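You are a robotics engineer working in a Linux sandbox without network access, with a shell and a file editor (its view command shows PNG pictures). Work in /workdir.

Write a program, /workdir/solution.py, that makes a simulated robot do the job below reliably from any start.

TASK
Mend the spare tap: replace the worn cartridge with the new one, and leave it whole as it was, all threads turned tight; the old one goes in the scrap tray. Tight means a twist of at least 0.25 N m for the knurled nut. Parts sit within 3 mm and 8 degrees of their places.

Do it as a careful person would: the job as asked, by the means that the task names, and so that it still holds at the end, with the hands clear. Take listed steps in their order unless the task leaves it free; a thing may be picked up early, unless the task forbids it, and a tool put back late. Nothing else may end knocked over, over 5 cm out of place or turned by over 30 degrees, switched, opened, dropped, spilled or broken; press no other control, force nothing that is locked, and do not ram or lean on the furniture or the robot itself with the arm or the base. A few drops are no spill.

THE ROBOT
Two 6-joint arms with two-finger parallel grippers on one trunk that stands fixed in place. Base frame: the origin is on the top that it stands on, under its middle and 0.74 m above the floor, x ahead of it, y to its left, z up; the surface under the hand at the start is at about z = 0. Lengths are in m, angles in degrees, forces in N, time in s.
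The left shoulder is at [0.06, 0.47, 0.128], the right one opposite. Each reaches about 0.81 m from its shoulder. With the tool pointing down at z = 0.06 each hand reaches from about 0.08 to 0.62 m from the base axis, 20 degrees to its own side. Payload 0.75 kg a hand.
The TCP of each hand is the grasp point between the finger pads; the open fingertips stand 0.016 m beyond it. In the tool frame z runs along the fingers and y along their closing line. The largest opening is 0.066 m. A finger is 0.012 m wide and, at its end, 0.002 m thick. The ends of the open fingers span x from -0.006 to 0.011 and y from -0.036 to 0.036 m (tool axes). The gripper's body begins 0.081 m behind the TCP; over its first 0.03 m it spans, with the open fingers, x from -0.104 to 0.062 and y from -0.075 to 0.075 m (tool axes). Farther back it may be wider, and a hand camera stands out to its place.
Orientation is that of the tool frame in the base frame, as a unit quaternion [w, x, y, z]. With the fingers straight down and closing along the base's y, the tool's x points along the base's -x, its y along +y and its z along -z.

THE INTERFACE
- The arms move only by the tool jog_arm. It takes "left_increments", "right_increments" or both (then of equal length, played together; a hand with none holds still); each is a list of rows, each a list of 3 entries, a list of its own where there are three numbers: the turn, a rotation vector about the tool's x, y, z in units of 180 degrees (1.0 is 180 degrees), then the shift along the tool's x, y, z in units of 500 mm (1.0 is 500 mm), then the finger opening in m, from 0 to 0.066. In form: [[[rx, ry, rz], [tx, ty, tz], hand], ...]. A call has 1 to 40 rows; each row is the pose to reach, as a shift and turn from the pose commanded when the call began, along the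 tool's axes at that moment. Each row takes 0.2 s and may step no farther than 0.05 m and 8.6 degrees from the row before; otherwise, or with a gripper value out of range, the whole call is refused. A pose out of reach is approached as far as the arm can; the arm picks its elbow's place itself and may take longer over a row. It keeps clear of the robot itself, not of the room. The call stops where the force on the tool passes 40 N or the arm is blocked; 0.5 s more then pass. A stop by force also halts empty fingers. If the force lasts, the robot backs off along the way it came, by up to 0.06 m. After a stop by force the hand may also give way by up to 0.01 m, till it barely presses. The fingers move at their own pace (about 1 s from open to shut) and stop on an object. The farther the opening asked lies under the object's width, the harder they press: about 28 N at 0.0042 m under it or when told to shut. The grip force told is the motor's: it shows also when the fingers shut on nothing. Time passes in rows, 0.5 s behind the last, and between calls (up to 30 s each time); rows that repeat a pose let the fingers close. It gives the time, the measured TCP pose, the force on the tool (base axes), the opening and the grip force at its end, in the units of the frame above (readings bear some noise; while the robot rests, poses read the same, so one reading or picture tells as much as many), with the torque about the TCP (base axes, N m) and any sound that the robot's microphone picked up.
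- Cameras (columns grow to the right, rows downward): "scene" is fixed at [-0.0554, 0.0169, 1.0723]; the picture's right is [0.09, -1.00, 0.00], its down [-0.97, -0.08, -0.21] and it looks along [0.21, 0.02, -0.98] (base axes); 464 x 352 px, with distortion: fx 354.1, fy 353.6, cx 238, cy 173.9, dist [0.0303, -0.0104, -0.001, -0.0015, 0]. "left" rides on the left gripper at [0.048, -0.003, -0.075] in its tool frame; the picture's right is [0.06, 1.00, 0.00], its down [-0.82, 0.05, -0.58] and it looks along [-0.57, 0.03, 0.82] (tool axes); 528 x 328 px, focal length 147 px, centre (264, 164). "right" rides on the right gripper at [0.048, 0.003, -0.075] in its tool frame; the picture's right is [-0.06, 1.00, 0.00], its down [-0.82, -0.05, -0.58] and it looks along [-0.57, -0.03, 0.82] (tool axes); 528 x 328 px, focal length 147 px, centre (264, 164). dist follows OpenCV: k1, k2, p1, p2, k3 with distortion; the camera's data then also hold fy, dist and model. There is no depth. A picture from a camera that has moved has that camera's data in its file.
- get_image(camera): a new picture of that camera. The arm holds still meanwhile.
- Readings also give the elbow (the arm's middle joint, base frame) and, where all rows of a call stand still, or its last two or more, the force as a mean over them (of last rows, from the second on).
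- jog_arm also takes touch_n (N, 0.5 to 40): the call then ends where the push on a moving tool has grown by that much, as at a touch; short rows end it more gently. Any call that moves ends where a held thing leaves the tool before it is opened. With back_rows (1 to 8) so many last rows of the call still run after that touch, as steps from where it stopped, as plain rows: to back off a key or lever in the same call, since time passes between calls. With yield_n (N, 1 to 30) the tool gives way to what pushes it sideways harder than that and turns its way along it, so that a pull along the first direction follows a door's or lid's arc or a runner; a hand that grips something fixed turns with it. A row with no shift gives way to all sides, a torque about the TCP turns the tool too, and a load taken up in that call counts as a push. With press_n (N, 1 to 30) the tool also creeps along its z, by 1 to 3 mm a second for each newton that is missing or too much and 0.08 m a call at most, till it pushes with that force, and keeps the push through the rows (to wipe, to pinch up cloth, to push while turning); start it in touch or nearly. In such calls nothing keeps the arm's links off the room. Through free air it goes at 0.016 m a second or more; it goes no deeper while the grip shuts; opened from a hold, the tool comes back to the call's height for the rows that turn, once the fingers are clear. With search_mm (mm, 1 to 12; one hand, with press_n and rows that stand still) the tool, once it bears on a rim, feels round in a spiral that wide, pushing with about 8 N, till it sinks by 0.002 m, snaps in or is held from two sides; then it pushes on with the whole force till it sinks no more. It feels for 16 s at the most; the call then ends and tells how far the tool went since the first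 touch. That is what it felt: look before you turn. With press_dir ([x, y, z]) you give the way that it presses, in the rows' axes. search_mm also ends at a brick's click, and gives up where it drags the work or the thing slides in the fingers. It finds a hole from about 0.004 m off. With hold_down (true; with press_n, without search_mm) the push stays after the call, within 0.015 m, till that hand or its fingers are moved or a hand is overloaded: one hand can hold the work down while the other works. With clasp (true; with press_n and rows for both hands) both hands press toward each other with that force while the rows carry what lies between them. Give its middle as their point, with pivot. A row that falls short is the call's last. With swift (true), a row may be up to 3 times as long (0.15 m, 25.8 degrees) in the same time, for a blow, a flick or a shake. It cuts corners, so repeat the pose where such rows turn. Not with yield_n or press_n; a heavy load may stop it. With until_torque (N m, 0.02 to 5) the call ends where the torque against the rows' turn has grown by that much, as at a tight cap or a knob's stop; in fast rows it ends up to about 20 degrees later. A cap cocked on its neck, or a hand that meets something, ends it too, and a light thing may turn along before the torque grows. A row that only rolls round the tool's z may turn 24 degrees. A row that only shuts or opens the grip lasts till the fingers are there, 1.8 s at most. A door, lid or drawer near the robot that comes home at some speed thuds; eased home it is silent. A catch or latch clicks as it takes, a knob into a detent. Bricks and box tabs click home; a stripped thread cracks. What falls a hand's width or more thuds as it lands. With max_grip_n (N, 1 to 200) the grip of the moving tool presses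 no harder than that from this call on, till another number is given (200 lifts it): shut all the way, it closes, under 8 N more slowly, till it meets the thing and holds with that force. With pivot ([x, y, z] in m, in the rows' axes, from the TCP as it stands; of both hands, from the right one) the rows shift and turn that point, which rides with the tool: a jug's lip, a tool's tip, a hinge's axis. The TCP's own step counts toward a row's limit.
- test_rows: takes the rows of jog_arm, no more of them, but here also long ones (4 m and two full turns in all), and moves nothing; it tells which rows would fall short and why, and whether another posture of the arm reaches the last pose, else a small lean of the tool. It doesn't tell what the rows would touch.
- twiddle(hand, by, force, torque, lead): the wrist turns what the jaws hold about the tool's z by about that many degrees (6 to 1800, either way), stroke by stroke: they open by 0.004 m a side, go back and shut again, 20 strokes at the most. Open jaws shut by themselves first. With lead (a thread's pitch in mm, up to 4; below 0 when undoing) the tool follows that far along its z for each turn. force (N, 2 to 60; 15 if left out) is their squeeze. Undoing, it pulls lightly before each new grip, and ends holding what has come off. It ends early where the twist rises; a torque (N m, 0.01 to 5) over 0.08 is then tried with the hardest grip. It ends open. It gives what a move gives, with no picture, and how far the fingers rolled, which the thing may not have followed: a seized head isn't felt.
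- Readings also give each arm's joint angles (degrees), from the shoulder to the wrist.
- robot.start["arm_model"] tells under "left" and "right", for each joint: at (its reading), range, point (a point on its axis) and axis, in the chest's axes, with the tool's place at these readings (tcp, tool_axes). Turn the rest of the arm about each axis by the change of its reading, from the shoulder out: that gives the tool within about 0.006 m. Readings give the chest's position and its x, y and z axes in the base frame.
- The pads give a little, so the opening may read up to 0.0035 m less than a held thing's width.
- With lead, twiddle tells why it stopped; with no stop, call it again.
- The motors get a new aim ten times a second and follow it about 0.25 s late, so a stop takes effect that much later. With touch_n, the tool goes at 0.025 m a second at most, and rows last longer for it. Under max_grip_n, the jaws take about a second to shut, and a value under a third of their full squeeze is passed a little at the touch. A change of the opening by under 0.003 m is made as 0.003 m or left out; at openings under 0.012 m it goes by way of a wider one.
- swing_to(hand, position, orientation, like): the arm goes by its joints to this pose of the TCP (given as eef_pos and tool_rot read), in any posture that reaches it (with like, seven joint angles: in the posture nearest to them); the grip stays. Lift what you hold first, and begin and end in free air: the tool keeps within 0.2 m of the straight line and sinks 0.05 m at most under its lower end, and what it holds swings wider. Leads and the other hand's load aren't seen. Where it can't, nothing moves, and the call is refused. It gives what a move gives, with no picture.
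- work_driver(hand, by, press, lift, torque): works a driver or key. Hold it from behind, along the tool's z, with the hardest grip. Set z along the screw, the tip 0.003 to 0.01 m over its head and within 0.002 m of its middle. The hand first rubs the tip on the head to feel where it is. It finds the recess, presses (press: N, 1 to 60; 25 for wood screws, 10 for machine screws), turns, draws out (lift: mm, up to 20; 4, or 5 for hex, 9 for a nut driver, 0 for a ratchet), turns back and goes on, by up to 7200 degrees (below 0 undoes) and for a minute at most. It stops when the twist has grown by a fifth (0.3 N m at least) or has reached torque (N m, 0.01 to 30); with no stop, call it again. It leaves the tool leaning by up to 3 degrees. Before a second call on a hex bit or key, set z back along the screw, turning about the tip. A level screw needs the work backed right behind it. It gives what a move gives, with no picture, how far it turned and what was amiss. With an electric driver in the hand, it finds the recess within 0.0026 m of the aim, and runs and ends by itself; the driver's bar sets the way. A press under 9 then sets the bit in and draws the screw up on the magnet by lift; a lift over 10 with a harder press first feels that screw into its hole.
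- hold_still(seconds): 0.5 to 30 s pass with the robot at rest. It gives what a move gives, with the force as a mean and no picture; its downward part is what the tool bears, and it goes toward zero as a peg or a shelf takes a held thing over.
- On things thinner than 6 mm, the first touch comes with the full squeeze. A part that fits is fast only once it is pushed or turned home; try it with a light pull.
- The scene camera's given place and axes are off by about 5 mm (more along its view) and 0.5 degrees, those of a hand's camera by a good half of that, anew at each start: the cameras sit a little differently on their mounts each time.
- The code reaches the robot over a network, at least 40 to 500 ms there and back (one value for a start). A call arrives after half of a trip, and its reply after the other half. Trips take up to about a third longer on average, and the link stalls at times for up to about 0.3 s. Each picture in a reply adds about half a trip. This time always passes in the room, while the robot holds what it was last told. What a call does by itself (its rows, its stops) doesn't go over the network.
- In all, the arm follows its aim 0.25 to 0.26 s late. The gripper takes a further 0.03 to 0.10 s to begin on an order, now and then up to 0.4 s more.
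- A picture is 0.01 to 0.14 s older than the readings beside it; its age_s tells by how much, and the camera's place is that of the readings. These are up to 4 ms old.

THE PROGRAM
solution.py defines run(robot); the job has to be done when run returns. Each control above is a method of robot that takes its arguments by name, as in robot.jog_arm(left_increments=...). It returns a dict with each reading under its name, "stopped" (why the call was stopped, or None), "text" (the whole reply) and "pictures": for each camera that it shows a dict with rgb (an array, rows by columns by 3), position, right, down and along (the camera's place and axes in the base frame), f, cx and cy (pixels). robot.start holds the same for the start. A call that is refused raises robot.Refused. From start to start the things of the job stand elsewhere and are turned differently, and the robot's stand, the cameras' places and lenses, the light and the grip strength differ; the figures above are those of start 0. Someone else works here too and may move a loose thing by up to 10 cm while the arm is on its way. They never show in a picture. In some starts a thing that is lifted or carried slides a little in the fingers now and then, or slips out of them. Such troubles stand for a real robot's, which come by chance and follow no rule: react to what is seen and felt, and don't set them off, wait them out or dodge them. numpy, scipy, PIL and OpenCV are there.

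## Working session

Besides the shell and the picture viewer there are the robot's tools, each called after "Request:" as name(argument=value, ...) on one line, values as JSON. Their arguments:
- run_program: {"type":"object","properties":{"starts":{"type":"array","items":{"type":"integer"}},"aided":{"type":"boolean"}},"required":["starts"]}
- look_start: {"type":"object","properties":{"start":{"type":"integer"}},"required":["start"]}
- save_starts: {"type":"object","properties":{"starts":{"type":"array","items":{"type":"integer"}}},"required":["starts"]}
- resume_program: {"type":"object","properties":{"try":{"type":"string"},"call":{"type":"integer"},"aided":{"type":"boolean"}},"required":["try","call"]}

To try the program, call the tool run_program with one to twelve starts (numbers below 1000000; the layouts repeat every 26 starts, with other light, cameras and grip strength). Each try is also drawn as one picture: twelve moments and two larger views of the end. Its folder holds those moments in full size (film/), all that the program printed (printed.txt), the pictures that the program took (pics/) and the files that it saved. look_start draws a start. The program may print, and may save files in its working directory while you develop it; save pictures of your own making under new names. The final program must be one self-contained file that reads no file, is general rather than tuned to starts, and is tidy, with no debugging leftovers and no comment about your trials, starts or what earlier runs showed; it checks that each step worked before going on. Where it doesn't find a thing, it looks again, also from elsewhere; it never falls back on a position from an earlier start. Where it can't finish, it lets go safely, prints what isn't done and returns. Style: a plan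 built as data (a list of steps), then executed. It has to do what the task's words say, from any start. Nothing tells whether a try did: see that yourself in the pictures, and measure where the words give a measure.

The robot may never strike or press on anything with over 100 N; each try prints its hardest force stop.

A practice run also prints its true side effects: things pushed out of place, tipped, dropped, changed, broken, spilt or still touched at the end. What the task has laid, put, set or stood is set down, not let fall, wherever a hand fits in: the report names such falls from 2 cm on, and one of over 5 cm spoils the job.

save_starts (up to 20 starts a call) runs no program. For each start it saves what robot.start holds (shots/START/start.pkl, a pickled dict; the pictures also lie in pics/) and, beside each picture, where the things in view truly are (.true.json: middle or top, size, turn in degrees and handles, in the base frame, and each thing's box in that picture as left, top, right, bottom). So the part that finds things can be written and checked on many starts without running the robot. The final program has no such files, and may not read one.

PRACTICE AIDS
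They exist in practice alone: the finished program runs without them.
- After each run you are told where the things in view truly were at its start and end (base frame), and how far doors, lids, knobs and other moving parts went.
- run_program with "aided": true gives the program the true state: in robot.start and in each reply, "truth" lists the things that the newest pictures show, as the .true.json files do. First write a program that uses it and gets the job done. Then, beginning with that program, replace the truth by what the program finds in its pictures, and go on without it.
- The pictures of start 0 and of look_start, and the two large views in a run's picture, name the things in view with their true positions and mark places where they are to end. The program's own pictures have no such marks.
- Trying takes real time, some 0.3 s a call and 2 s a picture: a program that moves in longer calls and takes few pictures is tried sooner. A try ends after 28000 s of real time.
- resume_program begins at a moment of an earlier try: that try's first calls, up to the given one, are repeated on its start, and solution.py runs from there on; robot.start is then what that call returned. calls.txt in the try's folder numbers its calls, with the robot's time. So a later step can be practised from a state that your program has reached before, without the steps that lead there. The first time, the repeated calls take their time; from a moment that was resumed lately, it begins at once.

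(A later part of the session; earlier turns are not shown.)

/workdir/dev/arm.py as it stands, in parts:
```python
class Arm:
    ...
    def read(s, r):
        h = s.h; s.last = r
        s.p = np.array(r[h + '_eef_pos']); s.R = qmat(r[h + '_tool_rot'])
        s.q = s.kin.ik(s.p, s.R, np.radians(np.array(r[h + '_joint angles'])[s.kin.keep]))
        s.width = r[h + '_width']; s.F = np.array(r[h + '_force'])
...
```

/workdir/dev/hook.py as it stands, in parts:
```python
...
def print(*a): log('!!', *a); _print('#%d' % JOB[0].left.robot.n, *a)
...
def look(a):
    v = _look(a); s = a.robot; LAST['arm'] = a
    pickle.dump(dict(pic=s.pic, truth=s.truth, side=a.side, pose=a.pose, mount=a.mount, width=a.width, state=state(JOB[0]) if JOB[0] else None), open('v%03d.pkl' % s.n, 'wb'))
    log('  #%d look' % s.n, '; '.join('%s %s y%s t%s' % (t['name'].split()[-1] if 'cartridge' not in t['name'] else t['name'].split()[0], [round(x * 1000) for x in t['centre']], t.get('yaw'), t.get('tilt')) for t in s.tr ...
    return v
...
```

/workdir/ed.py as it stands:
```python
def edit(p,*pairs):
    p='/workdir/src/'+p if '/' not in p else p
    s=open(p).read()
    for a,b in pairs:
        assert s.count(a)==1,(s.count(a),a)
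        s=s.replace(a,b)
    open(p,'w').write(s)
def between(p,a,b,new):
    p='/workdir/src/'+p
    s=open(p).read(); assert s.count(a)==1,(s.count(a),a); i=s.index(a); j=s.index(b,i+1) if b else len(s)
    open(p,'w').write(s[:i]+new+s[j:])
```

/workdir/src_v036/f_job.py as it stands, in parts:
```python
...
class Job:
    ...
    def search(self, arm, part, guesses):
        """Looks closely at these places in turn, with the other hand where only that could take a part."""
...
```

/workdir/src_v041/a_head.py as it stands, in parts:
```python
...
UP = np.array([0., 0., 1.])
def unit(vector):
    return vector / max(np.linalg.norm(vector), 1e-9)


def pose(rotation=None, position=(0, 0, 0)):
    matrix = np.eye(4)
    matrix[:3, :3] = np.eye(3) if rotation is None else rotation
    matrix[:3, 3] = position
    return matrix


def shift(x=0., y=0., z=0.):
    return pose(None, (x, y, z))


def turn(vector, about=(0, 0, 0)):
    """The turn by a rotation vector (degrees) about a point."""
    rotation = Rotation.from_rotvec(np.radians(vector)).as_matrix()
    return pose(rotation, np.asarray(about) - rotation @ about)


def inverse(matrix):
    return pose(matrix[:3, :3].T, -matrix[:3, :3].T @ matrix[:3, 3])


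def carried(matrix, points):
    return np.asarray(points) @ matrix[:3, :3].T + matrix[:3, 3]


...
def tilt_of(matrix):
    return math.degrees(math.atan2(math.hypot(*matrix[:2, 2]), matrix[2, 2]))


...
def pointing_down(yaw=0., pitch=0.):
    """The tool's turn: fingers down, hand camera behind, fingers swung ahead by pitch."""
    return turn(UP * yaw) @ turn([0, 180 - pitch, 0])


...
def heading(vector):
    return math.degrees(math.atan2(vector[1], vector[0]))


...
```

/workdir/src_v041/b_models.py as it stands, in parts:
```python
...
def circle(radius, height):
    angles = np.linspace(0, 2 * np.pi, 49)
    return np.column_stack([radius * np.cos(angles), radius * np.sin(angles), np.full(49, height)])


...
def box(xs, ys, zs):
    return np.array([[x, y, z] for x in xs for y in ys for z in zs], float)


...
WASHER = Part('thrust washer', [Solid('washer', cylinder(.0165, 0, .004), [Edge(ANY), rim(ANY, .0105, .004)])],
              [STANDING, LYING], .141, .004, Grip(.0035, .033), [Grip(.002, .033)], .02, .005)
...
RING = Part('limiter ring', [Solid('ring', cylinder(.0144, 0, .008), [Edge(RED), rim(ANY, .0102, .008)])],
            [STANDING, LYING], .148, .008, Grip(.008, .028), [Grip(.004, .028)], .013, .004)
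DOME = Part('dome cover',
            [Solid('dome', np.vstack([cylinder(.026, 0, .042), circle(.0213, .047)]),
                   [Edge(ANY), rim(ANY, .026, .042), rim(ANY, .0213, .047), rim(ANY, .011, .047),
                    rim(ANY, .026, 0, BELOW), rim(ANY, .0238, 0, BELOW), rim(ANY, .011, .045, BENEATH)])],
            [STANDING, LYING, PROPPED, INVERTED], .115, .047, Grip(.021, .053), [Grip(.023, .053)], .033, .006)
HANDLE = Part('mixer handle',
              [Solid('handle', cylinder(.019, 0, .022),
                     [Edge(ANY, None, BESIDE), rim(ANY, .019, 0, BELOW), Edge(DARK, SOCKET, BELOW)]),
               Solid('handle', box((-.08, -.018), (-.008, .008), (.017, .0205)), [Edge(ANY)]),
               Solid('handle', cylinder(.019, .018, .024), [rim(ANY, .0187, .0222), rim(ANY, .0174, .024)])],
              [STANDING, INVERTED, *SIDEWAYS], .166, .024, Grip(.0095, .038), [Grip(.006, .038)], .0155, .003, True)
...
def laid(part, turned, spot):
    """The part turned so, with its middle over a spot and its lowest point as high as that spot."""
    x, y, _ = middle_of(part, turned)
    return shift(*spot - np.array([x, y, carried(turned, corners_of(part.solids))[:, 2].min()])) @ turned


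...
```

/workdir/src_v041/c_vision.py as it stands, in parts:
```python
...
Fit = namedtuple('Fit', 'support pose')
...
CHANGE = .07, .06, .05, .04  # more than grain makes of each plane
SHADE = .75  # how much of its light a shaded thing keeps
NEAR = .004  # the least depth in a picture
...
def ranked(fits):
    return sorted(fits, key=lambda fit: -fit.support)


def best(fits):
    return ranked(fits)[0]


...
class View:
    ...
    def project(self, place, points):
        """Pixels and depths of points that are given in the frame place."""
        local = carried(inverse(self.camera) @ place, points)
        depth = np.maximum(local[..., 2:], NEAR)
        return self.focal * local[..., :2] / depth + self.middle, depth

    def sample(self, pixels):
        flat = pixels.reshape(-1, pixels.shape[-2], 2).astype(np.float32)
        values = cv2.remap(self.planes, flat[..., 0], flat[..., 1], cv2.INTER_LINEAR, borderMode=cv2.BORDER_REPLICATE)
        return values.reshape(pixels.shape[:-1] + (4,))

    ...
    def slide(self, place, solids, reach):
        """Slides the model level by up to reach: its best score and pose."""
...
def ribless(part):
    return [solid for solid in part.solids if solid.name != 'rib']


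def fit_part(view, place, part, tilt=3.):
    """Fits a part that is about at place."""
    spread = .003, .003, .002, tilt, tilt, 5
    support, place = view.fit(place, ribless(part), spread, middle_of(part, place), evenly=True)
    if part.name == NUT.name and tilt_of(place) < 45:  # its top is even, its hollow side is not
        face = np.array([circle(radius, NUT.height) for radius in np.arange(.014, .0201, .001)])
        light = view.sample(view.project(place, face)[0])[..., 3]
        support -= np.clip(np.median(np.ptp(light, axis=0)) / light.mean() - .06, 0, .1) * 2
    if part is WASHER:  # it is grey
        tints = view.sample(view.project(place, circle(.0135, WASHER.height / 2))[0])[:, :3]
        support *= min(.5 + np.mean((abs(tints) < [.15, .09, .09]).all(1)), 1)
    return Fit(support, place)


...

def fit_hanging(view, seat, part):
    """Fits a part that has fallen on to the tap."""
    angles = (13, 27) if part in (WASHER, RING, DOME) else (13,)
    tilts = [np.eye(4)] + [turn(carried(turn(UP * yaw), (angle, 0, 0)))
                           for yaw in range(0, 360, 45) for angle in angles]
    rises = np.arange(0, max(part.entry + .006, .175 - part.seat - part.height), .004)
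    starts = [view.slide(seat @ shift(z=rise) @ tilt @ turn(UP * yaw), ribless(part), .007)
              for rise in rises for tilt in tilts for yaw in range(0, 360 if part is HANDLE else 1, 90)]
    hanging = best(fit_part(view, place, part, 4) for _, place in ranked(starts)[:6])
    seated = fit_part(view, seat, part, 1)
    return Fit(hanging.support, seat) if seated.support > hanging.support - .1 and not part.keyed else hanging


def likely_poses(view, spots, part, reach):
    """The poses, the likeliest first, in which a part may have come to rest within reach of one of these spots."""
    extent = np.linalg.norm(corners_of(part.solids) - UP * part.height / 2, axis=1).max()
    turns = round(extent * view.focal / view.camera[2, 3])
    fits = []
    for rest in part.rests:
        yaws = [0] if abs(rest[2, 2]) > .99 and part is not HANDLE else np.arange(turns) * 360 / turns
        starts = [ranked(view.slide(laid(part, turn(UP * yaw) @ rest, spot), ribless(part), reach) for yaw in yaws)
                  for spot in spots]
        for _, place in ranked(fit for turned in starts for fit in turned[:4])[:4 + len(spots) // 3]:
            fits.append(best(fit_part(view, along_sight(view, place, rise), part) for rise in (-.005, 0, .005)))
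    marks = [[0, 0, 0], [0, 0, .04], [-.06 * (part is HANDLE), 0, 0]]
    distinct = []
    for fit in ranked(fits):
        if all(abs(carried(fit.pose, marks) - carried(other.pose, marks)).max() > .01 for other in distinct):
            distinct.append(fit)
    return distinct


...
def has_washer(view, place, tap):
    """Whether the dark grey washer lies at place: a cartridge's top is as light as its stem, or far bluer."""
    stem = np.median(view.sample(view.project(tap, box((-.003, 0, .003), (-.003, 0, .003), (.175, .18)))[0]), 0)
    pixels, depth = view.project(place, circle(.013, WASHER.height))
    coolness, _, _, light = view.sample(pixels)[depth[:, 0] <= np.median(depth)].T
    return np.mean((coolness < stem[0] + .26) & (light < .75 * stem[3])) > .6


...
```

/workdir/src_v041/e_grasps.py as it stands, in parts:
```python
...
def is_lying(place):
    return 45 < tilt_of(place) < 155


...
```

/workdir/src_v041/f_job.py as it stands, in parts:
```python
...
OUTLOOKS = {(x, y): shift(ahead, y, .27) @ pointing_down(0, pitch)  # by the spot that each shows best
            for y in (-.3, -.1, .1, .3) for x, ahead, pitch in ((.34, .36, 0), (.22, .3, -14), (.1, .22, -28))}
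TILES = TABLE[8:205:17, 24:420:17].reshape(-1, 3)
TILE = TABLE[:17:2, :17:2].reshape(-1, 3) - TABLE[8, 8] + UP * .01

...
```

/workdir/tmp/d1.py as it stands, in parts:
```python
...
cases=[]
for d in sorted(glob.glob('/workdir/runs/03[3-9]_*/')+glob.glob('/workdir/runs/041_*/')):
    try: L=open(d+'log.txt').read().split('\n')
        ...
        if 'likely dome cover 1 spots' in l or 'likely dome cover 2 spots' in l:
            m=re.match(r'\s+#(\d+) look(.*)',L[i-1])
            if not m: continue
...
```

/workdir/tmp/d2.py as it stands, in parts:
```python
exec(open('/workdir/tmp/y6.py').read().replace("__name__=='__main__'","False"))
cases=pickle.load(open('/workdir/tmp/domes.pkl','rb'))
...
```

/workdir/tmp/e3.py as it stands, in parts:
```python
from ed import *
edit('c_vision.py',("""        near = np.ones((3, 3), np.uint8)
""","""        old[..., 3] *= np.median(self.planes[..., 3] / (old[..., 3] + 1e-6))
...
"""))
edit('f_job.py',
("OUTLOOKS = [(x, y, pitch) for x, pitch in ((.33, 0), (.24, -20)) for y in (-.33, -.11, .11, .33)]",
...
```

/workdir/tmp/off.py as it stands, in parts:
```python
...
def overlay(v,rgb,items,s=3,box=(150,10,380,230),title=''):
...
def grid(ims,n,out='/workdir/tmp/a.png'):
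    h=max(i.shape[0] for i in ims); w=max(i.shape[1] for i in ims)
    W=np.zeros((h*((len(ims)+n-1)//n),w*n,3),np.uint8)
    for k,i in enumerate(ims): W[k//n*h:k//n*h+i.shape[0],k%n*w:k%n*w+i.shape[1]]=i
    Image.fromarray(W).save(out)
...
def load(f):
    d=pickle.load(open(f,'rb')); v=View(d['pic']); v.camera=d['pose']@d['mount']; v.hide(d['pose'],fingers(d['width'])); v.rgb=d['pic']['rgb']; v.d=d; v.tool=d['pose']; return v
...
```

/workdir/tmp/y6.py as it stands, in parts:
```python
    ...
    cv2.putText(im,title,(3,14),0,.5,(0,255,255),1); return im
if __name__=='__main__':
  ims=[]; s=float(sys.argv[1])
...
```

```bash
cd /workdir && export OMP_NUM_THREADS=1 OPENBLAS_NUM_THREADS=1; cat > tmp/e1.py <<'E'
from ed import *
edit('c_vision.py',
('''def fit_part(view, place, part, tilt=3.):
''','''def streaks(view, place, part):
    """What a lying dome gains by the streaks that its chrome flank shows along its axis, or loses without them."""
    eye = carried(inverse(place), view.camera[:3, 3])
    if part is not DOME or not is_lying(place) or abs(unit(eye)[2]) > .8:
        return 0.
    flank = np.array([carried(turn(UP * (heading(eye) + angle)), box([.026], [0], np.arange(.006, .037, .005)))
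                      for angle in range(-45, 46, 12)])
    light = view.sample(view.project(place, flank)[0])[..., 3]
    across, along = (abs(np.diff(light, axis=axis)).mean() / (light.mean() + 1e-6) for axis in (0, 1))
    return 2 * np.clip(across - along - .05, -.1, .05)


def fit_part(view, place, part, tilt=3.):
'''),
('''        support *= min(.5 + np.mean((abs(tints) < [.15, .09, .09]).all(1)), 1)
    return Fit(support, place)''','''        support *= min(.5 + np.mean((abs(tints) < [.15, .09, .09]).all(1)), 1)
    return Fit(support + streaks(view, place, part), place)'''),
('''        starts = [ranked(view.slide(laid(part, turn(UP * yaw) @ rest, spot), ribless(part), reach) for yaw in yaws)
                  for spot in spots]
''','''        slid = [[view.slide(laid(part, turn(UP * yaw) @ rest, spot), ribless(part), reach) for yaw in yaws]
                for spot in spots]
        starts = [ranked(Fit(score + streaks(view, place, part), place) for score, place in turned) for turned in slid]
'''))
edit('f_job.py',('''            for y in (-.3, -.1, .1, .3) for x, ahead, pitch in ((.34, .36, 0), (.22, .3, -14), (.1, .22, -28))}
''','''            for y in (-.3, -.1, .1, .3) for x, ahead, pitch in ((.34, .36, 0), (.22, .3, -14), (.1, .22, -28))}
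OUTLOOKS.update({(.46, y): shift(.48, y, .27) @ pointing_down() for y in (-.45, .45)})
'''))
E
python3 -c "exec(open('tmp/e1.py').read())"; grep -n "fit_hanging" -B1 runs/041_start144/log.txt | grep -v '^--' | sed 's/look.*\(washer [^;]*\).*/\1/' | cut -c1-150 | head -30; cat tmp/h2.py; cat tmp/h3.py
```

```text
212-  #135 look tap [200, -33, 67] y-110.0 t0; new [63, 205, 41] y-125.0 t0; handle [270, -246, 12] y-88.0 t0; nut [228, -43, 135] y-110.0 t0; cover [
213:     fit_hanging 0.85 [224.7 -36.8 135.5] yaw -22.9 lean [ -9.2 -11.2]
462-  #333 washer [229, -45, 156] y-115.0 t33
463:     fit_hanging 0.38 [226.7 -38.6 139.8] yaw -22.7 lean [ 0.0 -0.0]
795-  #480 washer [229, -45, 156] y-115.0 t33
796:     fit_hanging 0.39 [226.7 -38.6 139.8] yaw -22.7 lean [ 0.0 -0.0]
954-  #546 washer [229, -45, 156] y-115.0 t33
955:     fit_hanging 0.45 [226.7 -38.6 139.8] yaw -22.7 lean [ 0.0 -0.0]
1171-  #631 washer [229, -45, 156] y-115.0 t33
1172:     fit_hanging 0.41 [226.7 -38.6 139.8] yaw -22.7 lean [ 0.0 -0.0]
1376-  #725 washer [229, -45, 156] y-115.0 t33
1377:     fit_hanging 0.36 [226.7 -38.6 139.8] yaw -22.7 lean [ 0.0 -0.0]
1591-  #822 washer [229, -45, 156] y-115.0 t33
1592:     fit_hanging 0.49 [220.6 -36.7 139.6] yaw -22.4 lean [10.0 25.9]
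1963-  #994 washer [229, -45, 156] y-115.0 t33
1964:     fit_hanging 0.40 [226.7 -38.6 139.8] yaw -22.7 lean [ 0.0 -0.0]
2306-  #1153 washer [229, -45, 156] y-115.0 t33
2307:     fit_hanging 0.40 [226.7 -38.6 139.8] yaw -22.7 lean [ 0.0 -0.0]
exec(open('/workdir/tmp/data.py').read())
rows=pickle.load(open('/workdir/tmp/hover.pkl','rb')); G={}; N=dict(PARTS,loose=LOOSE_NUT)
for (m,side,yaw),d,n,tap in rows[int(sys.argv[1])::2]:
    v=load(d+'/v%03d.pkl'%n)
    for on,parts in (1,[N[x] for x in m[-1:]]),(0,([WORN,NEW] if not m else STACK[len(m)-1:len(m)])):
        for part in parts:
            if yaw and part not in (WORN,NEW) or not yaw and part is NEW: continue
            f=fit_hanging(v,tap@shift(z=part.seat),part)
            G.setdefault((part.name,on),[]).append((round(f.support,2),d[-3:],n,round((f.pose[2,3]-tap[2,3]-part.seat)*1000),round(tilt_of(f.pose))))
pickle.dump(G,open('/workdir/tmp/h2_%s.pkl'%sys.argv[1],'wb'))
import pickle
G={}
for k in 0,1:
    for key,A in pickle.load(open('/workdir/tmp/h2_%d.pkl'%k,'rb')).items(): G.setdefault(key,[]).extend(A)
for key,A in sorted(G.items()):
    A=sorted(A); f=lambda a:'%.2f %s:%d z%d t%d'%a
    print(key,len(A),'med %.2f'%A[len(A)//2][0],' | '.join(map(f,A[:4] if key[1] else A[-4:])), 'maxz %d maxt %d'%(max(abs(a[3]) for a in A),max(a[4] for a in A)) if key[1] else '')
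```

```bash
cd /workdir && W=190 ./lv 041_start144 washer 330 560 | grep -v 'fit_loose\|< survey\|0 spots' | head -100
```

```text
!! take off the thrust washer: the thrust washer has left the fingers
 > take_hanging right thrust washer
 #333 look washer [229, -45, 156] y-115 t33
 fit_hanging 0.38 [226 -38 139]
 < take_hanging False
 #336 look washer [229, -45, 156] y-115 t33
 likely thrust washer 9 spots 0.3s: 0.74 [264 -117 39] t94; 0.63 [302 -25 29] t92; 0.52 [297 -38 39] t91; 0.50 [216 28 34] t89; 0.41 [217 32 25] t0
 likely thrust washer 11 spots 0.2s: 0.46 [145 113 19] t89; 0.43 [159 104 23] t91; 0.40 [150 103 18] t89; 0.38 [154 123 4] t0; 0.19 [186 -218 23] t91
 #339 look 
 likely thrust washer 9 spots 0.2s: 0.57 [264 -110 34] t90; 0.32 [257 -109 25] t0; 0.30 [298 7 15] t0; 0.30 [310 -21 39] t90; 0.29 [270 13 29] t90
 likely thrust washer 3 spots 0.1s: 0.18 [315 -207 13] t90; 0.17 [281 -154 9] t0; 0.00 [276 -207 -1] t0; 0.00 [281 -204 13] t90; 0.00 [283 -231 13] t90
 #344 look washer [229, -45, 156] y-115 t33
 likely thrust washer 9 spots 0.3s: 0.47 [292 12 34] t91; 0.44 [250 -112 29] t91; 0.37 [269 21 34] t91; 0.33 [290 -48 29] t91; 0.31 [266 -109 30] t91
 #349 look washer [229, -45, 156] y-115 t33
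 likely thrust washer 9 spots 0.2s: 0.44 [265 -0 39] t90; 0.36 [269 15 39] t90; 0.35 [274 2 15] t0; 0.33 [154 -78 34] t91; 0.29 [161 -82 15] t0
 likely thrust washer 4 spots 0.1s: 0.44 [113 120 23] t90; 0.44 [110 126 24] t89; 0.38 [135 -163 18] t91; 0.36 [118 140 4] t0; 0.26 [100 121 4] t0
 #354 look washer [229, -45, 156] y-115 t33
 likely thrust washer 9 spots 0.2s: 0.47 [296 15 39] t92; 0.45 [289 13 29] t91; 0.37 [303 0 39] t90; 0.30 [296 5 20] t0; 0.28 [292 -38 34] t91
 likely thrust washer 3 spots 0.1s: 0.00 [244 257 -1] t0; 0.00 [248 -132 -1] t0; 0.00 [248 -132 16] t0; 0.00 [257 254 13] t90; 0.00 [246 256 13] t90
 #357 look washer [229, -45, 156] y-115 t33
 likely thrust washer 9 spots 0.2s: 0.53 [192 31 39] t90; 0.51 [291 10 30] t91; 0.50 [178 1 34] t92; 0.39 [207 41 34] t90; 0.29 [159 -94 20] t0
 #362 look washer [229, -45, 156] y-115 t33
 likely thrust washer 9 spots 0.3s: 0.60 [182 -112 34] t92; 0.54 [309 -38 34] t90; 0.51 [313 -43 39] t89; 0.42 [263 -129 20] t0; 0.40 [184 -107 39] t91
 likely thrust washer 16 spots 0.3s: 0.30 [359 -558 13] t91; 0.29 [128 -287 23] t89; 0.29 [336 -535 18] t90; 0.27 [208 -464 18] t90; 0.26 [110 -287 13] t92
 #365 look washer [229, -45, 156] y-115 t33
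 likely thrust washer 9 spots 0.2s: 0.54 [314 -28 30] t90; 0.54 [271 -128 29] t90; 0.47 [319 -32 34] t90; 0.38 [305 -23 34] t90; 0.36 [261 -130 34] t91
 likely thrust washer 5 spots 0.2s: 0.21 [298 -217 -0] t0; 0.14 [286 -129 -0] t0; 0.00 [259 -123 16] t0; 0.00 [256 -114 -1] t0; 0.00 [305 -191 -1] t0
 #368 look washer [229, -45, 156] y-115 t33
 likely thrust washer 9 spots 0.2s: 0.46 [182 -71 29] t90; 0.43 [177 -105 26] t0; 0.36 [179 -115 39] t90; 0.34 [182 -46 34] t90; 0.34 [198 -50 25] t0
 likely thrust washer 4 spots 0.1s: 0.28 [154 -168 18] t91; 0.25 [153 -173 -1] t0; 0.20 [145 -163 13] t91; 0.00 [122 -157 -1] t0; 0.00 [138 -505 -1] t0
 #373 look washer [229, -45, 156] y-115 t33
 likely thrust washer 9 spots 0.4s: 0.55 [246 -93 29] t90; 0.54 [198 43 40] t90; 0.54 [247 -83 34] t90; 0.53 [261 -77 39] t90; 0.45 [302 7 29] t90
 likely thrust washer 6 spots 0.2s: 0.00 [203 193 -1] t0; 0.00 [235 289 -1] t0; 0.00 [156 127 -1] t0; 0.00 [255 214 -1] t0; 0.00 [195 -4 -1] t0
 #376 look washer [229, -45, 156] y-115 t33
 likely thrust washer 9 spots 0.2s: 0.41 [286 0 29] t90; 0.41 [305 10 29] t89; 0.39 [294 5 30] t91; 0.27 [295 -0 20] t0; 0.25 [270 -38 39] t90
 #379 look washer [229, -45, 156] y-115 t33
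 likely thrust washer 9 spots 0.3s: 0.56 [173 -23 34] t92; 0.49 [195 34 35] t91; 0.45 [208 40 39] t90; 0.44 [169 -37 34] t91; 0.42 [171 -21 34] t90
 likely thrust washer 11 spots 0.3s: 0.50 [244 247 8] t0; 0.42 [258 243 18] t91; 0.38 [140 99 -1] t0; 0.34 [-14 453 8] t0; 0.32 [87 304 18] t91
 #382 look washer [229, -45, 156] y-115 t33
 likely thrust washer 1 spots 0.2s: 0.60 [196 178 13] t90; 0.33 [200 182 23] t90; 0.22 [207 182 23] t92; 0.18 [211 179 9] t0
 < find_loose 0.68 [196 178 13] t90; 0.17 [200 182 23] t90; 0.13 [211 179 9] t0; 0.11 [207 182 23] t92
 < choose (Grasp(stage=2, yaw=180, pitch=0, grip=Grip(height=0.002, width=0.033)), 0)
 #385 look washer [229, -45, 156] y-115 t33
 > take left thrust washer
!! take off the thrust washer: the fingers did not get the thrust washer
 #407 look washer [229, -45, 156] y-115 t33
 likely thrust washer 9 spots 0.4s: 0.54 [215 41 39] t90; 0.52 [292 14 39] t91; 0.51 [273 17 29] t91; 0.35 [300 16 29] t89; 0.34 [296 -33 29] t91
 likely thrust washer 6 spots 0.2s: 0.49 [151 329 13] t89; 0.44 [198 168 23] t91; 0.39 [219 202 18] t91; 0.38 [197 163 18] t91; 0.26 [202 161 3] t0
 #410 look washer [229, -45, 156] y-115 t33
 likely thrust washer 9 spots 0.4s: 0.53 [261 -81 34] t90; 0.53 [245 -94 30] t89; 0.46 [302 8 29] t90; 0.41 [251 -78 39] t91; 0.34 [258 -107 20] t0
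 likely thrust washer 7 spots 0.3s: 0.45 [213 190 23] t90; 0.43 [204 179 23] t88; 0.34 [194 183 -0] t0; 0.26 [197 3 16] t0; 0.25 [184 23 18] t90
 #413 look washer [229, -45, 156] y-115 t33
 likely thrust washer 9 spots 0.3s: 0.67 [189 28 29] t88; 0.51 [176 -6 29] t93; 0.45 [274 12 29] t90; 0.41 [288 11 39] t91; 0.30 [224 35 29] t90
 likely thrust washer 17 spots 0.4s: 0.90 [70 147 23] t91; 0.71 [144 101 13] t92; 0.70 [132 98 13] t92; 0.68 [136 99 18] t90; 0.61 [36 206 13] t91
 #418 look washer [229, -45, 156] y-115 t33
 likely thrust washer 1 spots 0.2s: 0.48 [140 118 13] t90; 0.39 [134 120 9] t0; 0.29 [165 129 18] t91; 0.26 [147 117 18] t91
 < find_loose 0.45 [140 118 13] t90; 0.36 [147 117 18] t91; 0.31 [134 120 9] t0; 0.14 [165 129 18] t91
 #423 look 
 likely thrust washer 1 spots 0.2s: 0.61 [97 120 23] t88; 0.59 [101 119 13] t92; 0.51 [93 128 18] t93; 0.32 [55 175 -0] t0; 0.26 [89 121 18] t90
 < find_loose 0.56 [97 120 23] t88; 0.51 [101 119 13] t92; 0.38 [93 128 18] t93; 0.20 [55 175 -0] t0; 0.19 [89 121 18] t90
 #426 look 
 likely thrust washer 1 spots 0.2s: 0.97 [20 226 13] t92; 0.97 [21 226 13] t88; 0.62 [63 213 13] t92; 0.61 [63 213 13] t89; 0.54 [67 203 -1] t0
 < find_loose 0.56 [20 226 13] t92; 0.55 [21 226 13] t88; 0.51 [63 213 13] t89; 0.45 [63 213 13] t92; 0.33 [67 203 -1] t0
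 #429 look 
 likely thrust washer 9 spots 0.4s: 0.52 [175 -20 40] t92; 0.49 [183 2 34] t91; 0.48 [209 42 40] t90; 0.44 [173 -15 29] t90; 0.43 [170 -34 40] t91
 likely thrust washer 9 spots 0.3s: 0.52 [173 129 13] t91; 0.36 [-14 454 -0] t0; 0.33 [46 165 9] t0; 0.32 [173 130 23] t90; 0.31 [158 126 -1] t0
 #432 look 
 likely thrust washer 9 spots 0.2s: 0.51 [281 -49 40] t91; 0.42 [297 12 29] t92; 0.40 [291 14 34] t90; 0.32 [304 0 39] t90; 0.27 [299 -21 29] t90
 likely thrust washer 2 spots 0.0s: 0.00 [248 -132 -1] t0; 0.00 [248 -132 16] t0; 0.00 [248 -132 13] t90; 0.00 [248 -132 13] t90; 0.00 [248 -132 13] t90
 #435 look 
 likely thrust washer 9 spots 0.2s: 0.39 [286 0 29] t90; 0.38 [304 6 34] t90; 0.35 [270 -54 34] t90; 0.35 [294 13 40] t90; 0.32 [265 -56 29] t90
 #440 look washer [229, -45, 156] y-115 t33
 likely thrust washer 9 spots 0.3s: 0.72 [304 -20 34] t92; 0.60 [300 -31 34] t92; 0.47 [265 -118 39] t91; 0.46 [217 27 34] t90; 0.42 [212 34 15] t0
 likely thrust washer 4 spots 0.1s: 0.20 [298 -222 9] t0; 0.00 [246 -122 -1] t0; 0.00 [250 -125 16] t0; 0.00 [250 200 -1] t0; 0.00 [257 -131 13] t90
 #443 look washer [229, -45, 156] y-115 t33
 likely thrust washer 9 spots 0.2s: 0.44 [295 -18 34] t90; 0.36 [301 -33 30] t91; 0.36 [155 -78 34] t91; 0.35 [272 13 40] t90; 0.32 [157 -63 39] t90
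 likely thrust washer 4 spots 0.1s: 0.53 [123 108 23] t89; 0.47 [123 102 23] t90; 0.32 [114 101 8] t0; 0.00 [121 -181 -1] t0; 0.00 [121 102 13] t90
 #446 look 
 likely thrust washer 9 spots 0.2s: 0.55 [263 -110 29] t90; 0.33 [265 -114 29] t89; 0.31 [302 -38 29] t89; 0.30 [256 -109 25] t0; 0.28 [309 -9 34] t90
 likely thrust washer 5 spots 0.2s: 0.17 [313 -219 18] t90; 0.00 [286 -232 -1] t0; 0.00 [274 -208 -1] t0; 0.00 [288 -131 -1] t0; 0.00 [276 -157 16] t0
 #449 look washer [229, -45, 156] y-115 t33
 likely thrust washer 9 spots 0.4s: 0.59 [271 -129 29] t90; 0.48 [310 -35 29] t90; 0.47 [180 -108 29] t89; 0.46 [290 -86 40] t89; 0.44 [302 -29 29] t90
 likely thrust washer 6 spots 0.2s: 0.67 [346 -554 18] t91; 0.52 [198 -559 18] t90; 0.45 [348 -557 13] t90; 0.26 [474 -166 9] t0; 0.21 [340 -569 -0] t0
 #452 look 
 likely thrust washer 1 spots 0.2s: 0.32 [332 -547 13] t90; 0.30 [371 -567 13] t88; 0.29 [368 -565 23] t93; 0.21 [376 -580 3] t0
 < find_loose None
 #455 look washer [229, -45, 156] y-115 t33
 likely thrust washer 9 spots 0.3s: 0.44 [177 -104 25] t0; 0.42 [188 -64 34] t90; 0.40 [202 -32 15] t0; 0.36 [187 -38 29] t90; 0.34 [204 -55 39] t90
 likely thrust washer 9 spots 0.2s: 0.45 [154 -460 13] t90; 0.32 [174 -274 18] t90; 0.22 [141 -463 -0] t0; 0.17 [178 -281 -1] t0; 0.16 [87 -184 13] t90
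 #458 look 
 likely thrust washer 9 spots 0.3s: 0.52 [272 -133 39] t90; 0.47 [313 -32 34] t90; 0.45 [320 -33 34] t90; 0.41 [267 -121 15] t0; 0.38 [306 -29 39] t90
 likely thrust washer 5 spots 0.2s: 0.33 [266 -118 9] t0; 0.32 [267 -124 21] t0; 0.29 [311 -220 9] t0; 0.26 [461 -543 23] t90; 0.25 [281 -133 9] t0
 #461 look 
 likely thrust washer 1 spots 0.1s: 0.41 [207 -563 18] t91; 0.41 [207 -563 18] t89; 0.25 [231 -540 -0] t0; 0.13 [210 -539 23] t90; 0.12 [211 -538 13] t90
 < find_loose None
 #466 look 
 likely thrust washer 1 spots 0.2s: 0.63 [149 115 18] t89; 0.49 [143 109 18] t91; 0.49 [143 109 18] t89; 0.24 [178 145 23] t91; 0.24 [142 116 9] t0
 < find_loose 0.49 [149 115 18] t89; 0.31 [178 145 23] t91; 0.28 [143 109 18] t91; 0.25 [143 109 18] t89; 0.15 [142 116 9] t0
 #469 look 
 likely thrust washer 1 spots 0.2s: 0.57 [196 180 18] t89; 0.37 [228 218 13] t91; 0.35 [228 218 13] t89; 0.24 [231 217 23] t92; 0.14 [215 177 -0] t0
```

```bash
cd /workdir && export OMP_NUM_THREADS=1 OPENBLAS_NUM_THREADS=1; python3 - <<'E'
import re,glob,collections
for part in 'washer','ring':
  print(part)
  for d in sorted(glob.glob('/workdir/runs/0[34]*/')):
    try: L=open(d+'log.txt').read().split('\n')
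    except: continue
    want=False
    for l in L:
        if l.startswith('!!') and part in l and 'left the fingers' in l: want=True
        m=re.search(r'#(\d+) look.*'+part+r' \[(.*?)\] y\S+ t(\d+)',l)
        if want and m: print(' ',d[-13:-1],m.group(1),m.group(2),'t',m.group(3),end=';'); want=False
  print()
E
cat > tmp/w1.py <<'E'
exec(open('/workdir/tmp/y6.py').read().replace("__name__=='__main__'","False"))
ims=[]
for d,n in [('041_start144',307+4),('041_start144',333),('041_start144',480),('041_start144',336),('041_start144',362),('041_start144',344)]:
    f=sorted(glob.glob('/workdir/runs/%s/v*.pkl'%d),key=lambda p:abs(int(p.split('/v')[-1][:-4])-n))[0]
    v=load(f); tap=v.d['state']['tap']; p=v.project(tap,[[0,0,.15]])[0][0]; x,y=int(np.clip(p[0],40,488)),int(np.clip(p[1],40,288))
    ims.append(overlay(v,v.rgb,[],6,(x-40,y-40,x+40,y+40),f[-8:]))
grid(ims,3)
E
python3 tmp/w1.py
```

```text
washer
  /033_start65 419 281, -269, 2 t 0;  /033_start66 421 230, -42, 157 t 33;  036_start101 584 426, 404, 2 t 180;  /036_start98 516 184, -46, 22 t 0;  037_start107 404 416, -292, 2 t 0;  037_start107 586 256, -119, 17 t 90;  037_start109 356 247, 124, 2 t 0;  038_start119 315 231, -127, 22 t 180;  038_start127 337 322, 230, 2 t 0;  039_start117 315 300, -230, 2 t 0;  039_start117 525 221, -50, 156 t 30;  039_start117 694 552, -348, 2 t 0;  039_start118 409 228, -142, 2 t 0;  039_start119 318 240, -150, 22 t 0;  039_start120 590 257, 82, 22 t 0;  039_start121 418 392, -261, 2 t 0;  039_start121 445 399, -313, 2 t 180;  039_start123 744 216, -232, 2 t 180;  039_start127 548 378, 373, 2 t 0;  039_start128 315 331, -180, 2 t 180;  041_start119 314 241, -129, 22 t 180;  041_start120 341 284, 126, 2 t 180;  041_start120 369 379, 399, 2 t 0;  041_start144 333 229, -45, 156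 t 33;  041_start145 583 319, -414, 2 t 0;  041_start146 658 273, 260, 8 t 22;  041_start147 377 282, -115, 2 t 0;  041_start150 525 163, -72, 22 t 0;
ring
  /033_start73 129 390, 297, 4 t 0;  037_start107 181 229, -12, 158 t 22;  037_start108 180 232, 14, 158 t 24;  037_start111 177 233, -4, 152 t 0;  037_start111 344 233, -4, 152 t 0;  037_start113 885 280, -188, 4 t 180;  038_start118 183 386, -192, 6 t 8;  038_start127 184 284, 131, 4 t 180;  038_start128 184 259, -221, 4 t 180;  039_start117 1137 263, -338, 4 t 0;  039_start118 215 227, -45, 158 t 24;  039_start122 178 222, -123, 4 t 180;  039_start124 396 313, -49, 4 t 0;  039_start126 207 251, -165, 51 t 5;  039_start127 729 280, 147, 4 t 0;  041_start120 740 391, 275, 4 t 0;  041_start143 186 276, -146, 4 t 0;  041_start146 186 239, 14, 152 t 0;  041_start146 211 326, 140, 4 t 0;  041_start148 664 223, -224, 15 t 90;  041_start148 696 205, -326, 4 t 180;  041_start150 185 234, -270, 4 t 180;  041_start150 719 246, -142, 15 t 90;
```

View /workdir/tmp/a.png

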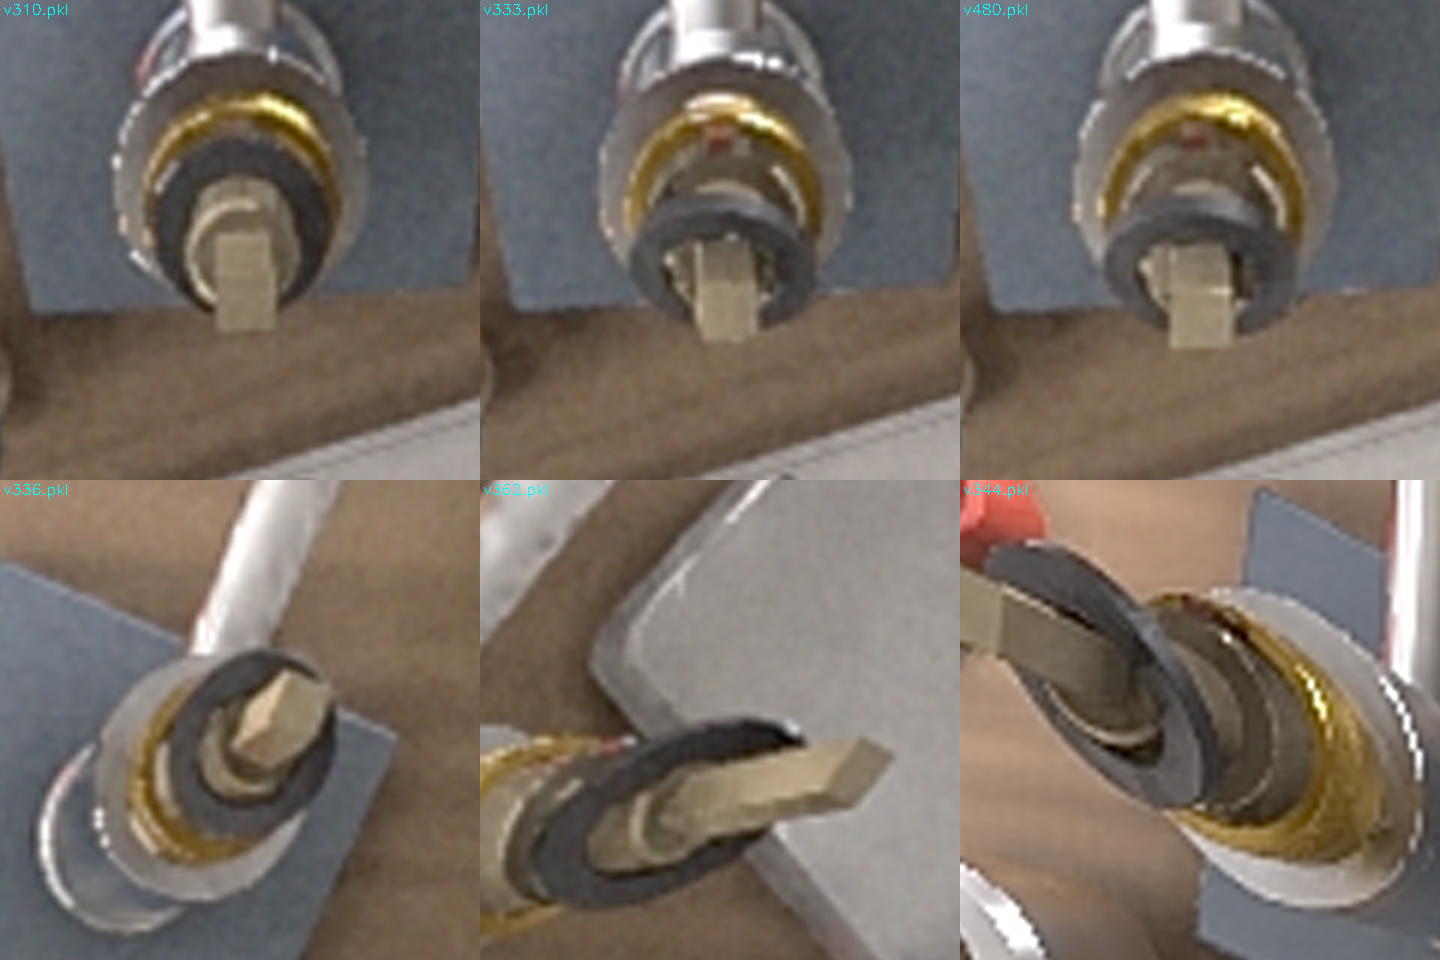

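```bash
cd /workdir && export OMP_NUM_THREADS=1 OPENBLAS_NUM_THREADS=1; grep -n "fit_hanging" -B1 runs/033_start66/log.txt runs/039_start117/log.txt | grep -v '^--' | sed 's/look.*\(washer [^;]*\).*/\1/' | cut -c1-150 | head -20; cat > tmp/w2.py <<'E'
exec(open('/workdir/tmp/y6.py').read().replace("__name__=='__main__'","False"))
rows=pickle.load(open('/workdir/tmp/hover.pkl','rb'))
def greyness(view,place):
    face=np.vstack([circle(r,WASHER.height) for r in (.0122,.0148)])
    planes=view.sample(view.project(place,face)[0])
    return np.mean((abs(planes[:,:3])<[.15,.09,.09]).all(1)&(abs(planes[:,3]/np.median(planes[:,3])-1)<.15)), np.median(planes,0)
def hang(view,tap):
    opts=[tap@shift(x,y,.154+z)@turn(carried(turn(UP*yaw),(32,0,0))) for yaw in range(0,360,20) for x in (-.002,0,.002) for y in (-.002,0,.002) for z in (-.002,0,.002)]
    sc=[greyness(view,o)[0] for o in opts]; k=np.argmax(sc); f=fit_part(view,opts[k],WASHER,4)
    return sc[k],greyness(view,opts[k])[1],f.support,greyness(view,f.pose)[0],(f.pose-tap)[:3,3]*1000,tilt_of(f.pose),heading(f.pose[:3,2]),has_washer(view,f.pose,tap)
for d,n in [('041_start144',333),('041_start144',480),('041_start144',546),('041_start144',822),('039_start117',525),('033_start66',421)]:
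    v=load('/workdir/runs/%s/v%03d.pkl'%(d,n)); print(d,n,hang(v,v.d['state']['tap']))
k=0
for (m,side,yaw),d,n,tap in rows:
    if len(m)==1 and not yaw:
        k+=1
        if k%2: continue
        v=load(d+'/v%03d.pkl'%n); print(m,d[-12:],n,hang(v,tap))
        if k>50: break
E
python3 tmp/w2.py | sed 's/np.float64//g; s/\(\.[0-9][0-9]\)[0-9]*/\1/g; s/array//g; s/dtype=float32//' | cut -c1-220
```

```text
runs/033_start66/log.txt-550-  #421 washer [230, -42, 157] y-96.0 t33
runs/033_start66/log.txt:551:     fit_hanging 0.48 [225.5 -38.3 139.2] yaw -22.1 lean [11.0 -5.5]
runs/033_start66/log.txt-590-  #451 washer [230, -42, 157] y-96.0 t33
runs/033_start66/log.txt:591:     fit_hanging 0.46 [227.5 -40.1 152.1] yaw -22.2 lean [11.5 -4.4]
runs/033_start66/log.txt-650-  #493 washer [230, -42, 157] y-96.0 t33
runs/033_start66/log.txt:651:     fit_hanging 0.46 [228.4 -40.4 148.4] yaw -22.2 lean [11.6 -4.0]
runs/033_start66/log.txt-695-  #526 washer [230, -42, 157] y-96.0 t33
runs/033_start66/log.txt:696:     fit_hanging 0.45 [226.1 -37.5 139.6] yaw -22.2 lean [-0.0 -0.5]
runs/033_start66/log.txt-755-  #568 washer [230, -42, 157] y-96.0 t33
runs/033_start66/log.txt:756:     fit_hanging 0.39 [226.0 -36.9 144.0] yaw -22.2 lean [-11.6   4.5]
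runs/033_start66/log.txt-805-  #604 washer [230, -42, 157] y-96.0 t33
runs/033_start66/log.txt:806:     fit_hanging 0.43 [228.6 -40.2 148.2] yaw -22.2 lean [11.9 -4.6]
runs/033_start66/log.txt-860-  #643 washer [230, -42, 157] y-96.0 t33
runs/033_start66/log.txt:861:     fit_hanging 0.42 [228.4 -40.3 147.9] yaw -22.2 lean [11.8 -4.1]
runs/039_start117/log.txt-769-  #525 washer [221, -50, 156] y-58.0 t30
runs/039_start117/log.txt:770:     fit_hanging 0.58 [228.2 -56.4 156.8] yaw 0.5 lean [  8.6 -11.3]
runs/039_start117/log.txt-936-  #597 washer [221, -50, 156] y-58.0 t30
runs/039_start117/log.txt:937:     fit_hanging 0.60 [228.0 -56.1 161.3] yaw 2.2 lean [-21.2  18.1]
runs/039_start117/log.txt-2015-  #1295 look tap [193, -50, 67] y-89.0 t0; new [221, -50, 144] y-89.0 t0; ring [222, -50, 152] y-73.0 t0; handle [310, 
runs/039_start117/log.txt:2016:     fit_hanging 0.85 [229.6 -57.2 113.5] yaw 1.0 lean [-0.0  0.0]
041_start144 333 ((0.70), ([-0.06,  0.03,  0.03,  0.40], ), (0.63), (0.67), ([  1.53,  -1.30, 152.59]), 29.46, -38.29, np.True_)
041_start144 480 ((0.71), ([-0.06,  0.05,  0.02,  0.43], ), (0.46), (0.66), ([  0.68,  -0.08, 154.92]), 26.70, -21.39, np.True_)
041_start144 546 ((0.71), ([-0.06,  0.04,  0.02,  0.40], ), (0.67), (0.64), ([  1.78,  -1.38, 152.41]), 31.73, -37.73, np.True_)
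041_start144 822 ((0.69), ([-0.07,  0.04,  0.03,  0.39], ), (0.65), (0.69), ([  1.82,  -1.20, 152.41]), 30.00, -37.28, np.True_)
039_start117 525 ((0.77), ([-0.06,  0.04,  0.02,  0.51], ), (0.55), (0.76), ([  0.65,  -1.73, 156.27]), 29.88, 113.61, np.True_)
033_start66 421 ((0.78), ([ 0.01,  0.01, -0.02,  0.44], ), (0.63), (0.81), ([  0.80,  -0.31, 154.95]), 34.74, 48.08, np.True_)
('new cartridge',) /033_start66 396 ((0.21), ([-0.02,  0.02,  0.00,  0.59], ), (0.44), (0.10), ([   1.64,    1.73,  155.97]), 32.03, 13.05, np.False_)
('new cartridge',) /033_start69 432 ((0.38), ([-0.01,  0.01,  0.00,  0.63], ), (0.48), (0.36), ([  0.31,  -2.69, 151.96]), 32.42, -74.52, np.False_)
('new cartridge',) /033_start71 405 ((0.46), ([-0.06,  0.03,  0.03,  0.50], ), (0.50), (0.36), ([ -1.51,  -1.31, 152.69]), 35.30, -97.71, np.False_)
('new cartridge',) /033_start74 399 ((0.39), ([-0.03,  0.03,  0.00,  0.53], ), (0.39), (0.20), ([  1.07,  -0.31, 153.97]), 31.86, -20.44, np.False_)
('new cartridge',) 036_start100 401 ((0.22), ([ 0.02, -0.01, -0.01,  0.73], ), (0.38), (0.30), ([ -0.59,   0.23, 151.19]), 38.64, 43.34, np.False_)
('new cartridge',) 036_start103 528 ((0.36), ([-0.10,  0.06,  0.03,  0.51], ), (0.43), (0.37), ([ -1.67,  -3.72, 151.53]), 32.59, -19.68, np.False_)
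('new cartridge',) /036_start97 571 ((0.29), ([-0.01,  0.02, -0.00,  0.56], ), (0.45), (0.10), ([   0.20,    1.38,  155.76]), 31.71, 1.39, np.False_)
('new cartridge',) 037_start107 562 ((0.33), ([-0.07,  0.04,  0.03,  0.54], ), (0.45), (0.32), ([ -1.35,   0.03, 152.21]), 35.18, -58.03, np.False_)
('new cartridge',) 037_start114 621 ((0.35), ([ 0.04, -0.01, -0.02,  0.55], ), (0.36), (0.40), ([  1.99,  -2.09, 156.60]), 29.52, -93.62, np.False_)
```

```bash
cd /workdir && export OMP_NUM_THREADS=1 OPENBLAS_NUM_THREADS=1; cat > tmp/e1.py <<'E'
from ed import *
between('c_vision.py','def fit_hanging(','def likely_poses(','''def greyness(view, place):
    """The share of a washer's face at place that shows an even grey."""
    planes = view.sample(view.project(place, np.vstack([circle(radius, WASHER.height) for radius in (.0122, .0148)]))[0])
    return np.mean((abs(planes[:, :3]) < GREYISH).all(1) & (abs(planes[:, 3] / np.median(planes[:, 3]) - 1) < .15))


def fit_hanging(view, seat, part):
    """Fits a part that has fallen on to the tap. The washer's edges are faint there, so its face counts too."""
    def fitted(start, tilt):
        support, place = fit_part(view, start, part, tilt)
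        return Fit(support + (.6 * greyness(view, place) - .33 if part is WASHER else 0), place)

    angles = (13, 31) if part is WASHER else (13, 27) if part in (RING, DOME) else (13,)
    tilts = [np.eye(4)] + [turn(carried(turn(UP * yaw), (angle, 0, 0)))
                           for yaw in range(0, 360, 30 if part is WASHER else 45) for angle in angles]
    rises = np.arange(0, max(part.entry + .006, .175 - part.seat - part.height), .004)
    poses = [seat @ shift(z=rise) @ tilt @ turn(UP * yaw)
             for rise in rises for tilt in tilts for yaw in range(0, 360 if part is HANDLE else 1, 90)]
    starts = ranked(view.slide(place, ribless(part), .007) for place in poses)[:6]
    if part is WASHER:
        starts += ranked(Fit(greyness(view, place), place) for place in poses)[:6]
    hanging, seated = best(fitted(place, 4) for _, place in starts), fitted(seat, 1)
    return Fit(hanging.support, seat) if seated.support > hanging.support - .1 and not part.keyed else hanging


''')
edit('c_vision.py',("(abs(tints) < [.15, .09, .09])","(abs(tints) < GREYISH)"),
("SHADE = .75 ","GREYISH = .15, .09, .09  # the most tint that a grey thing shows\nSHADE = .75 "))
E
python3 -c "exec(open('tmp/e1.py').read())"; cat > tmp/w3.py <<'E'
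exec(open('/workdir/tmp/y6.py').read().replace("__name__=='__main__'","False"))
out=[]
for d in sorted(glob.glob('/workdir/runs/03[3-9]_*/')+glob.glob('/workdir/runs/041_*/')):
    try: L=open(d+'log.txt').read().split('\n')
    except: continue
    k=0
    for i,l in enumerate(L):
        if 'fit_hanging' in l and any('take_hanging' in x and 'washer' in x for x in L[max(i-12,0):i]):
            m=re.match(r'\s+#(\d+) look(.*)',L[i-1]); t=re.search(r'washer (\[.*?\] y\S+ t\d+)',m.group(2)); k+=1
            if k>3: break
            v=load(d+'v%03d.pkl'%int(m.group(1))); tap=v.d['state']['tap']; f=fit_hanging(v,tap@shift(z=WASHER.seat),WASHER)
            print(d[-13:-1],m.group(1),v.d['state']['mounted'],t and t.group(1),'old',l.split()[1],'new %.2f'%f.support,np.round((f.pose-tap)[:3,3]*1000),'t%.0f'%tilt_of(f.pose),has_washer(v,f.pose,tap),flush=True)
rows=pickle.load(open('/workdir/tmp/hover.pkl','rb')); k=0
for (m,side,yaw),d,n,tap in rows:
    if len(m)==2 and not yaw:
        k+=1
        if k%5: continue
        v=load(d+'/v%03d.pkl'%n); f=fit_hanging(v,tap@shift(z=WASHER.seat),WASHER); print(m,d[-12:],n,'new %.2f'%f.support,np.round((f.pose-tap)[:3,3]*1000),'t%.0f'%tilt_of(f.pose),has_washer(v,f.pose,tap),flush=True)
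E
timeout 200 python3 tmp/w3.py
```

```text
039_start117 525 ['new cartridge'] [221, -50, 156] y-58.0 t30 old 0.58 new 0.69 [ -3.00   1.00 165.00] t32 True
039_start117 597 ['new cartridge'] [221, -50, 156] y-58.0 t30 old 0.60 new 0.69 [ -1.00  -0.00 161.00] t30 True
039_start118 452 ['worn cartridge'] [228, -142, 2] y-109.0 t0 old 0.27 new 0.02 [   0.00    0.00  141.00] t0 False
039_start118 505 ['worn cartridge'] [228, -142, 2] y-109.0 t0 old 0.26 new 0.09 [ -1.00   0.00 161.00] t30 False
039_start118 531 ['worn cartridge'] [228, -142, 2] y-109.0 t0 old 0.28 new 0.03 [ -1.00   1.00 164.00] t31 False
039_start119 368 ['worn cartridge'] [240, -150, 22] y-102.0 t0 old 0.27 new 0.02 [   0.00    1.00  164.00] t37 False
039_start119 426 ['worn cartridge'] [240, -150, 22] y-102.0 t0 old 0.27 new 0.02 [ -0.00   1.00 164.00] t37 False
039_start119 527 ['worn cartridge'] [240, -150, 22] y-102.0 t0 old 0.22 new 0.00 [ -0.00   1.00 164.00] t36 False
039_start120 590 ['new cartridge'] [257, 82, 22] y-79.0 t0 old 0.58 new 0.30 [   0.00    0.00  141.00] t0 False
039_start123 744 ['new cartridge'] [216, -232, 2] y-120.0 t180 old 0.54 new 0.28 [ -3.00  -1.00 157.00] t29 False
041_start120 341 ['worn cartridge'] [284, 126, 2] y79.0 t180 old 0.32 new -0.02 [   0.00    0.00  141.00] t0 False
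041_start144 333 ['worn cartridge'] [229, -45, 156] y-115.0 t33 old 0.38 new 0.71 [  1.00  -1.00 153.00] t28 True
041_start144 480 ['worn cartridge'] [229, -45, 156] y-115.0 t33 old 0.39 new 0.57 [  1.00  -0.00 154.00] t28 True
041_start144 546 ['worn cartridge'] [229, -45, 156] y-115.0 t33 old 0.45 new 0.74 [  1.00  -1.00 156.00] t33 True
041_start150 525 ['new cartridge'] [163, -72, 22] y-101.0 t0 old 0.59 new 0.24 [   0.00    0.00  141.00] t0 False
('new cartridge', 'thrust washer') /033_start67 442 new 0.53 [   0.00    0.00  141.00] t0 True
('worn cartridge', 'thrust washer') /033_start70 235 new 0.67 [ -0.00   0.00 141.00] t0 True
('new cartridge', 'thrust washer') /033_start72 433 new 0.63 [ -1.00  -0.00 141.00] t0 True
('worn cartridge', 'thrust washer') /033_start75 241 new 0.70 [ -0.00  -0.00 141.00] t0 True
('new cartridge', 'thrust washer') 036_start100 451 new 0.69 [ -1.00   0.00 141.00] t0 True
('worn cartridge', 'thrust washer') 036_start104 237 new 0.58 [ -0.00   0.00 141.00] t0 True
('new cartridge', 'thrust washer') /036_start98 618 new 0.66 [ -3.00   3.00 156.00] t14 True
('new cartridge', 'thrust washer') 037_start106 906 new 0.79 [  0.00  -0.00 141.00] t0 True
('worn cartridge', 'thrust washer') 037_start113 326 new 0.64 [ -0.00   1.00 141.00] t0 True
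```

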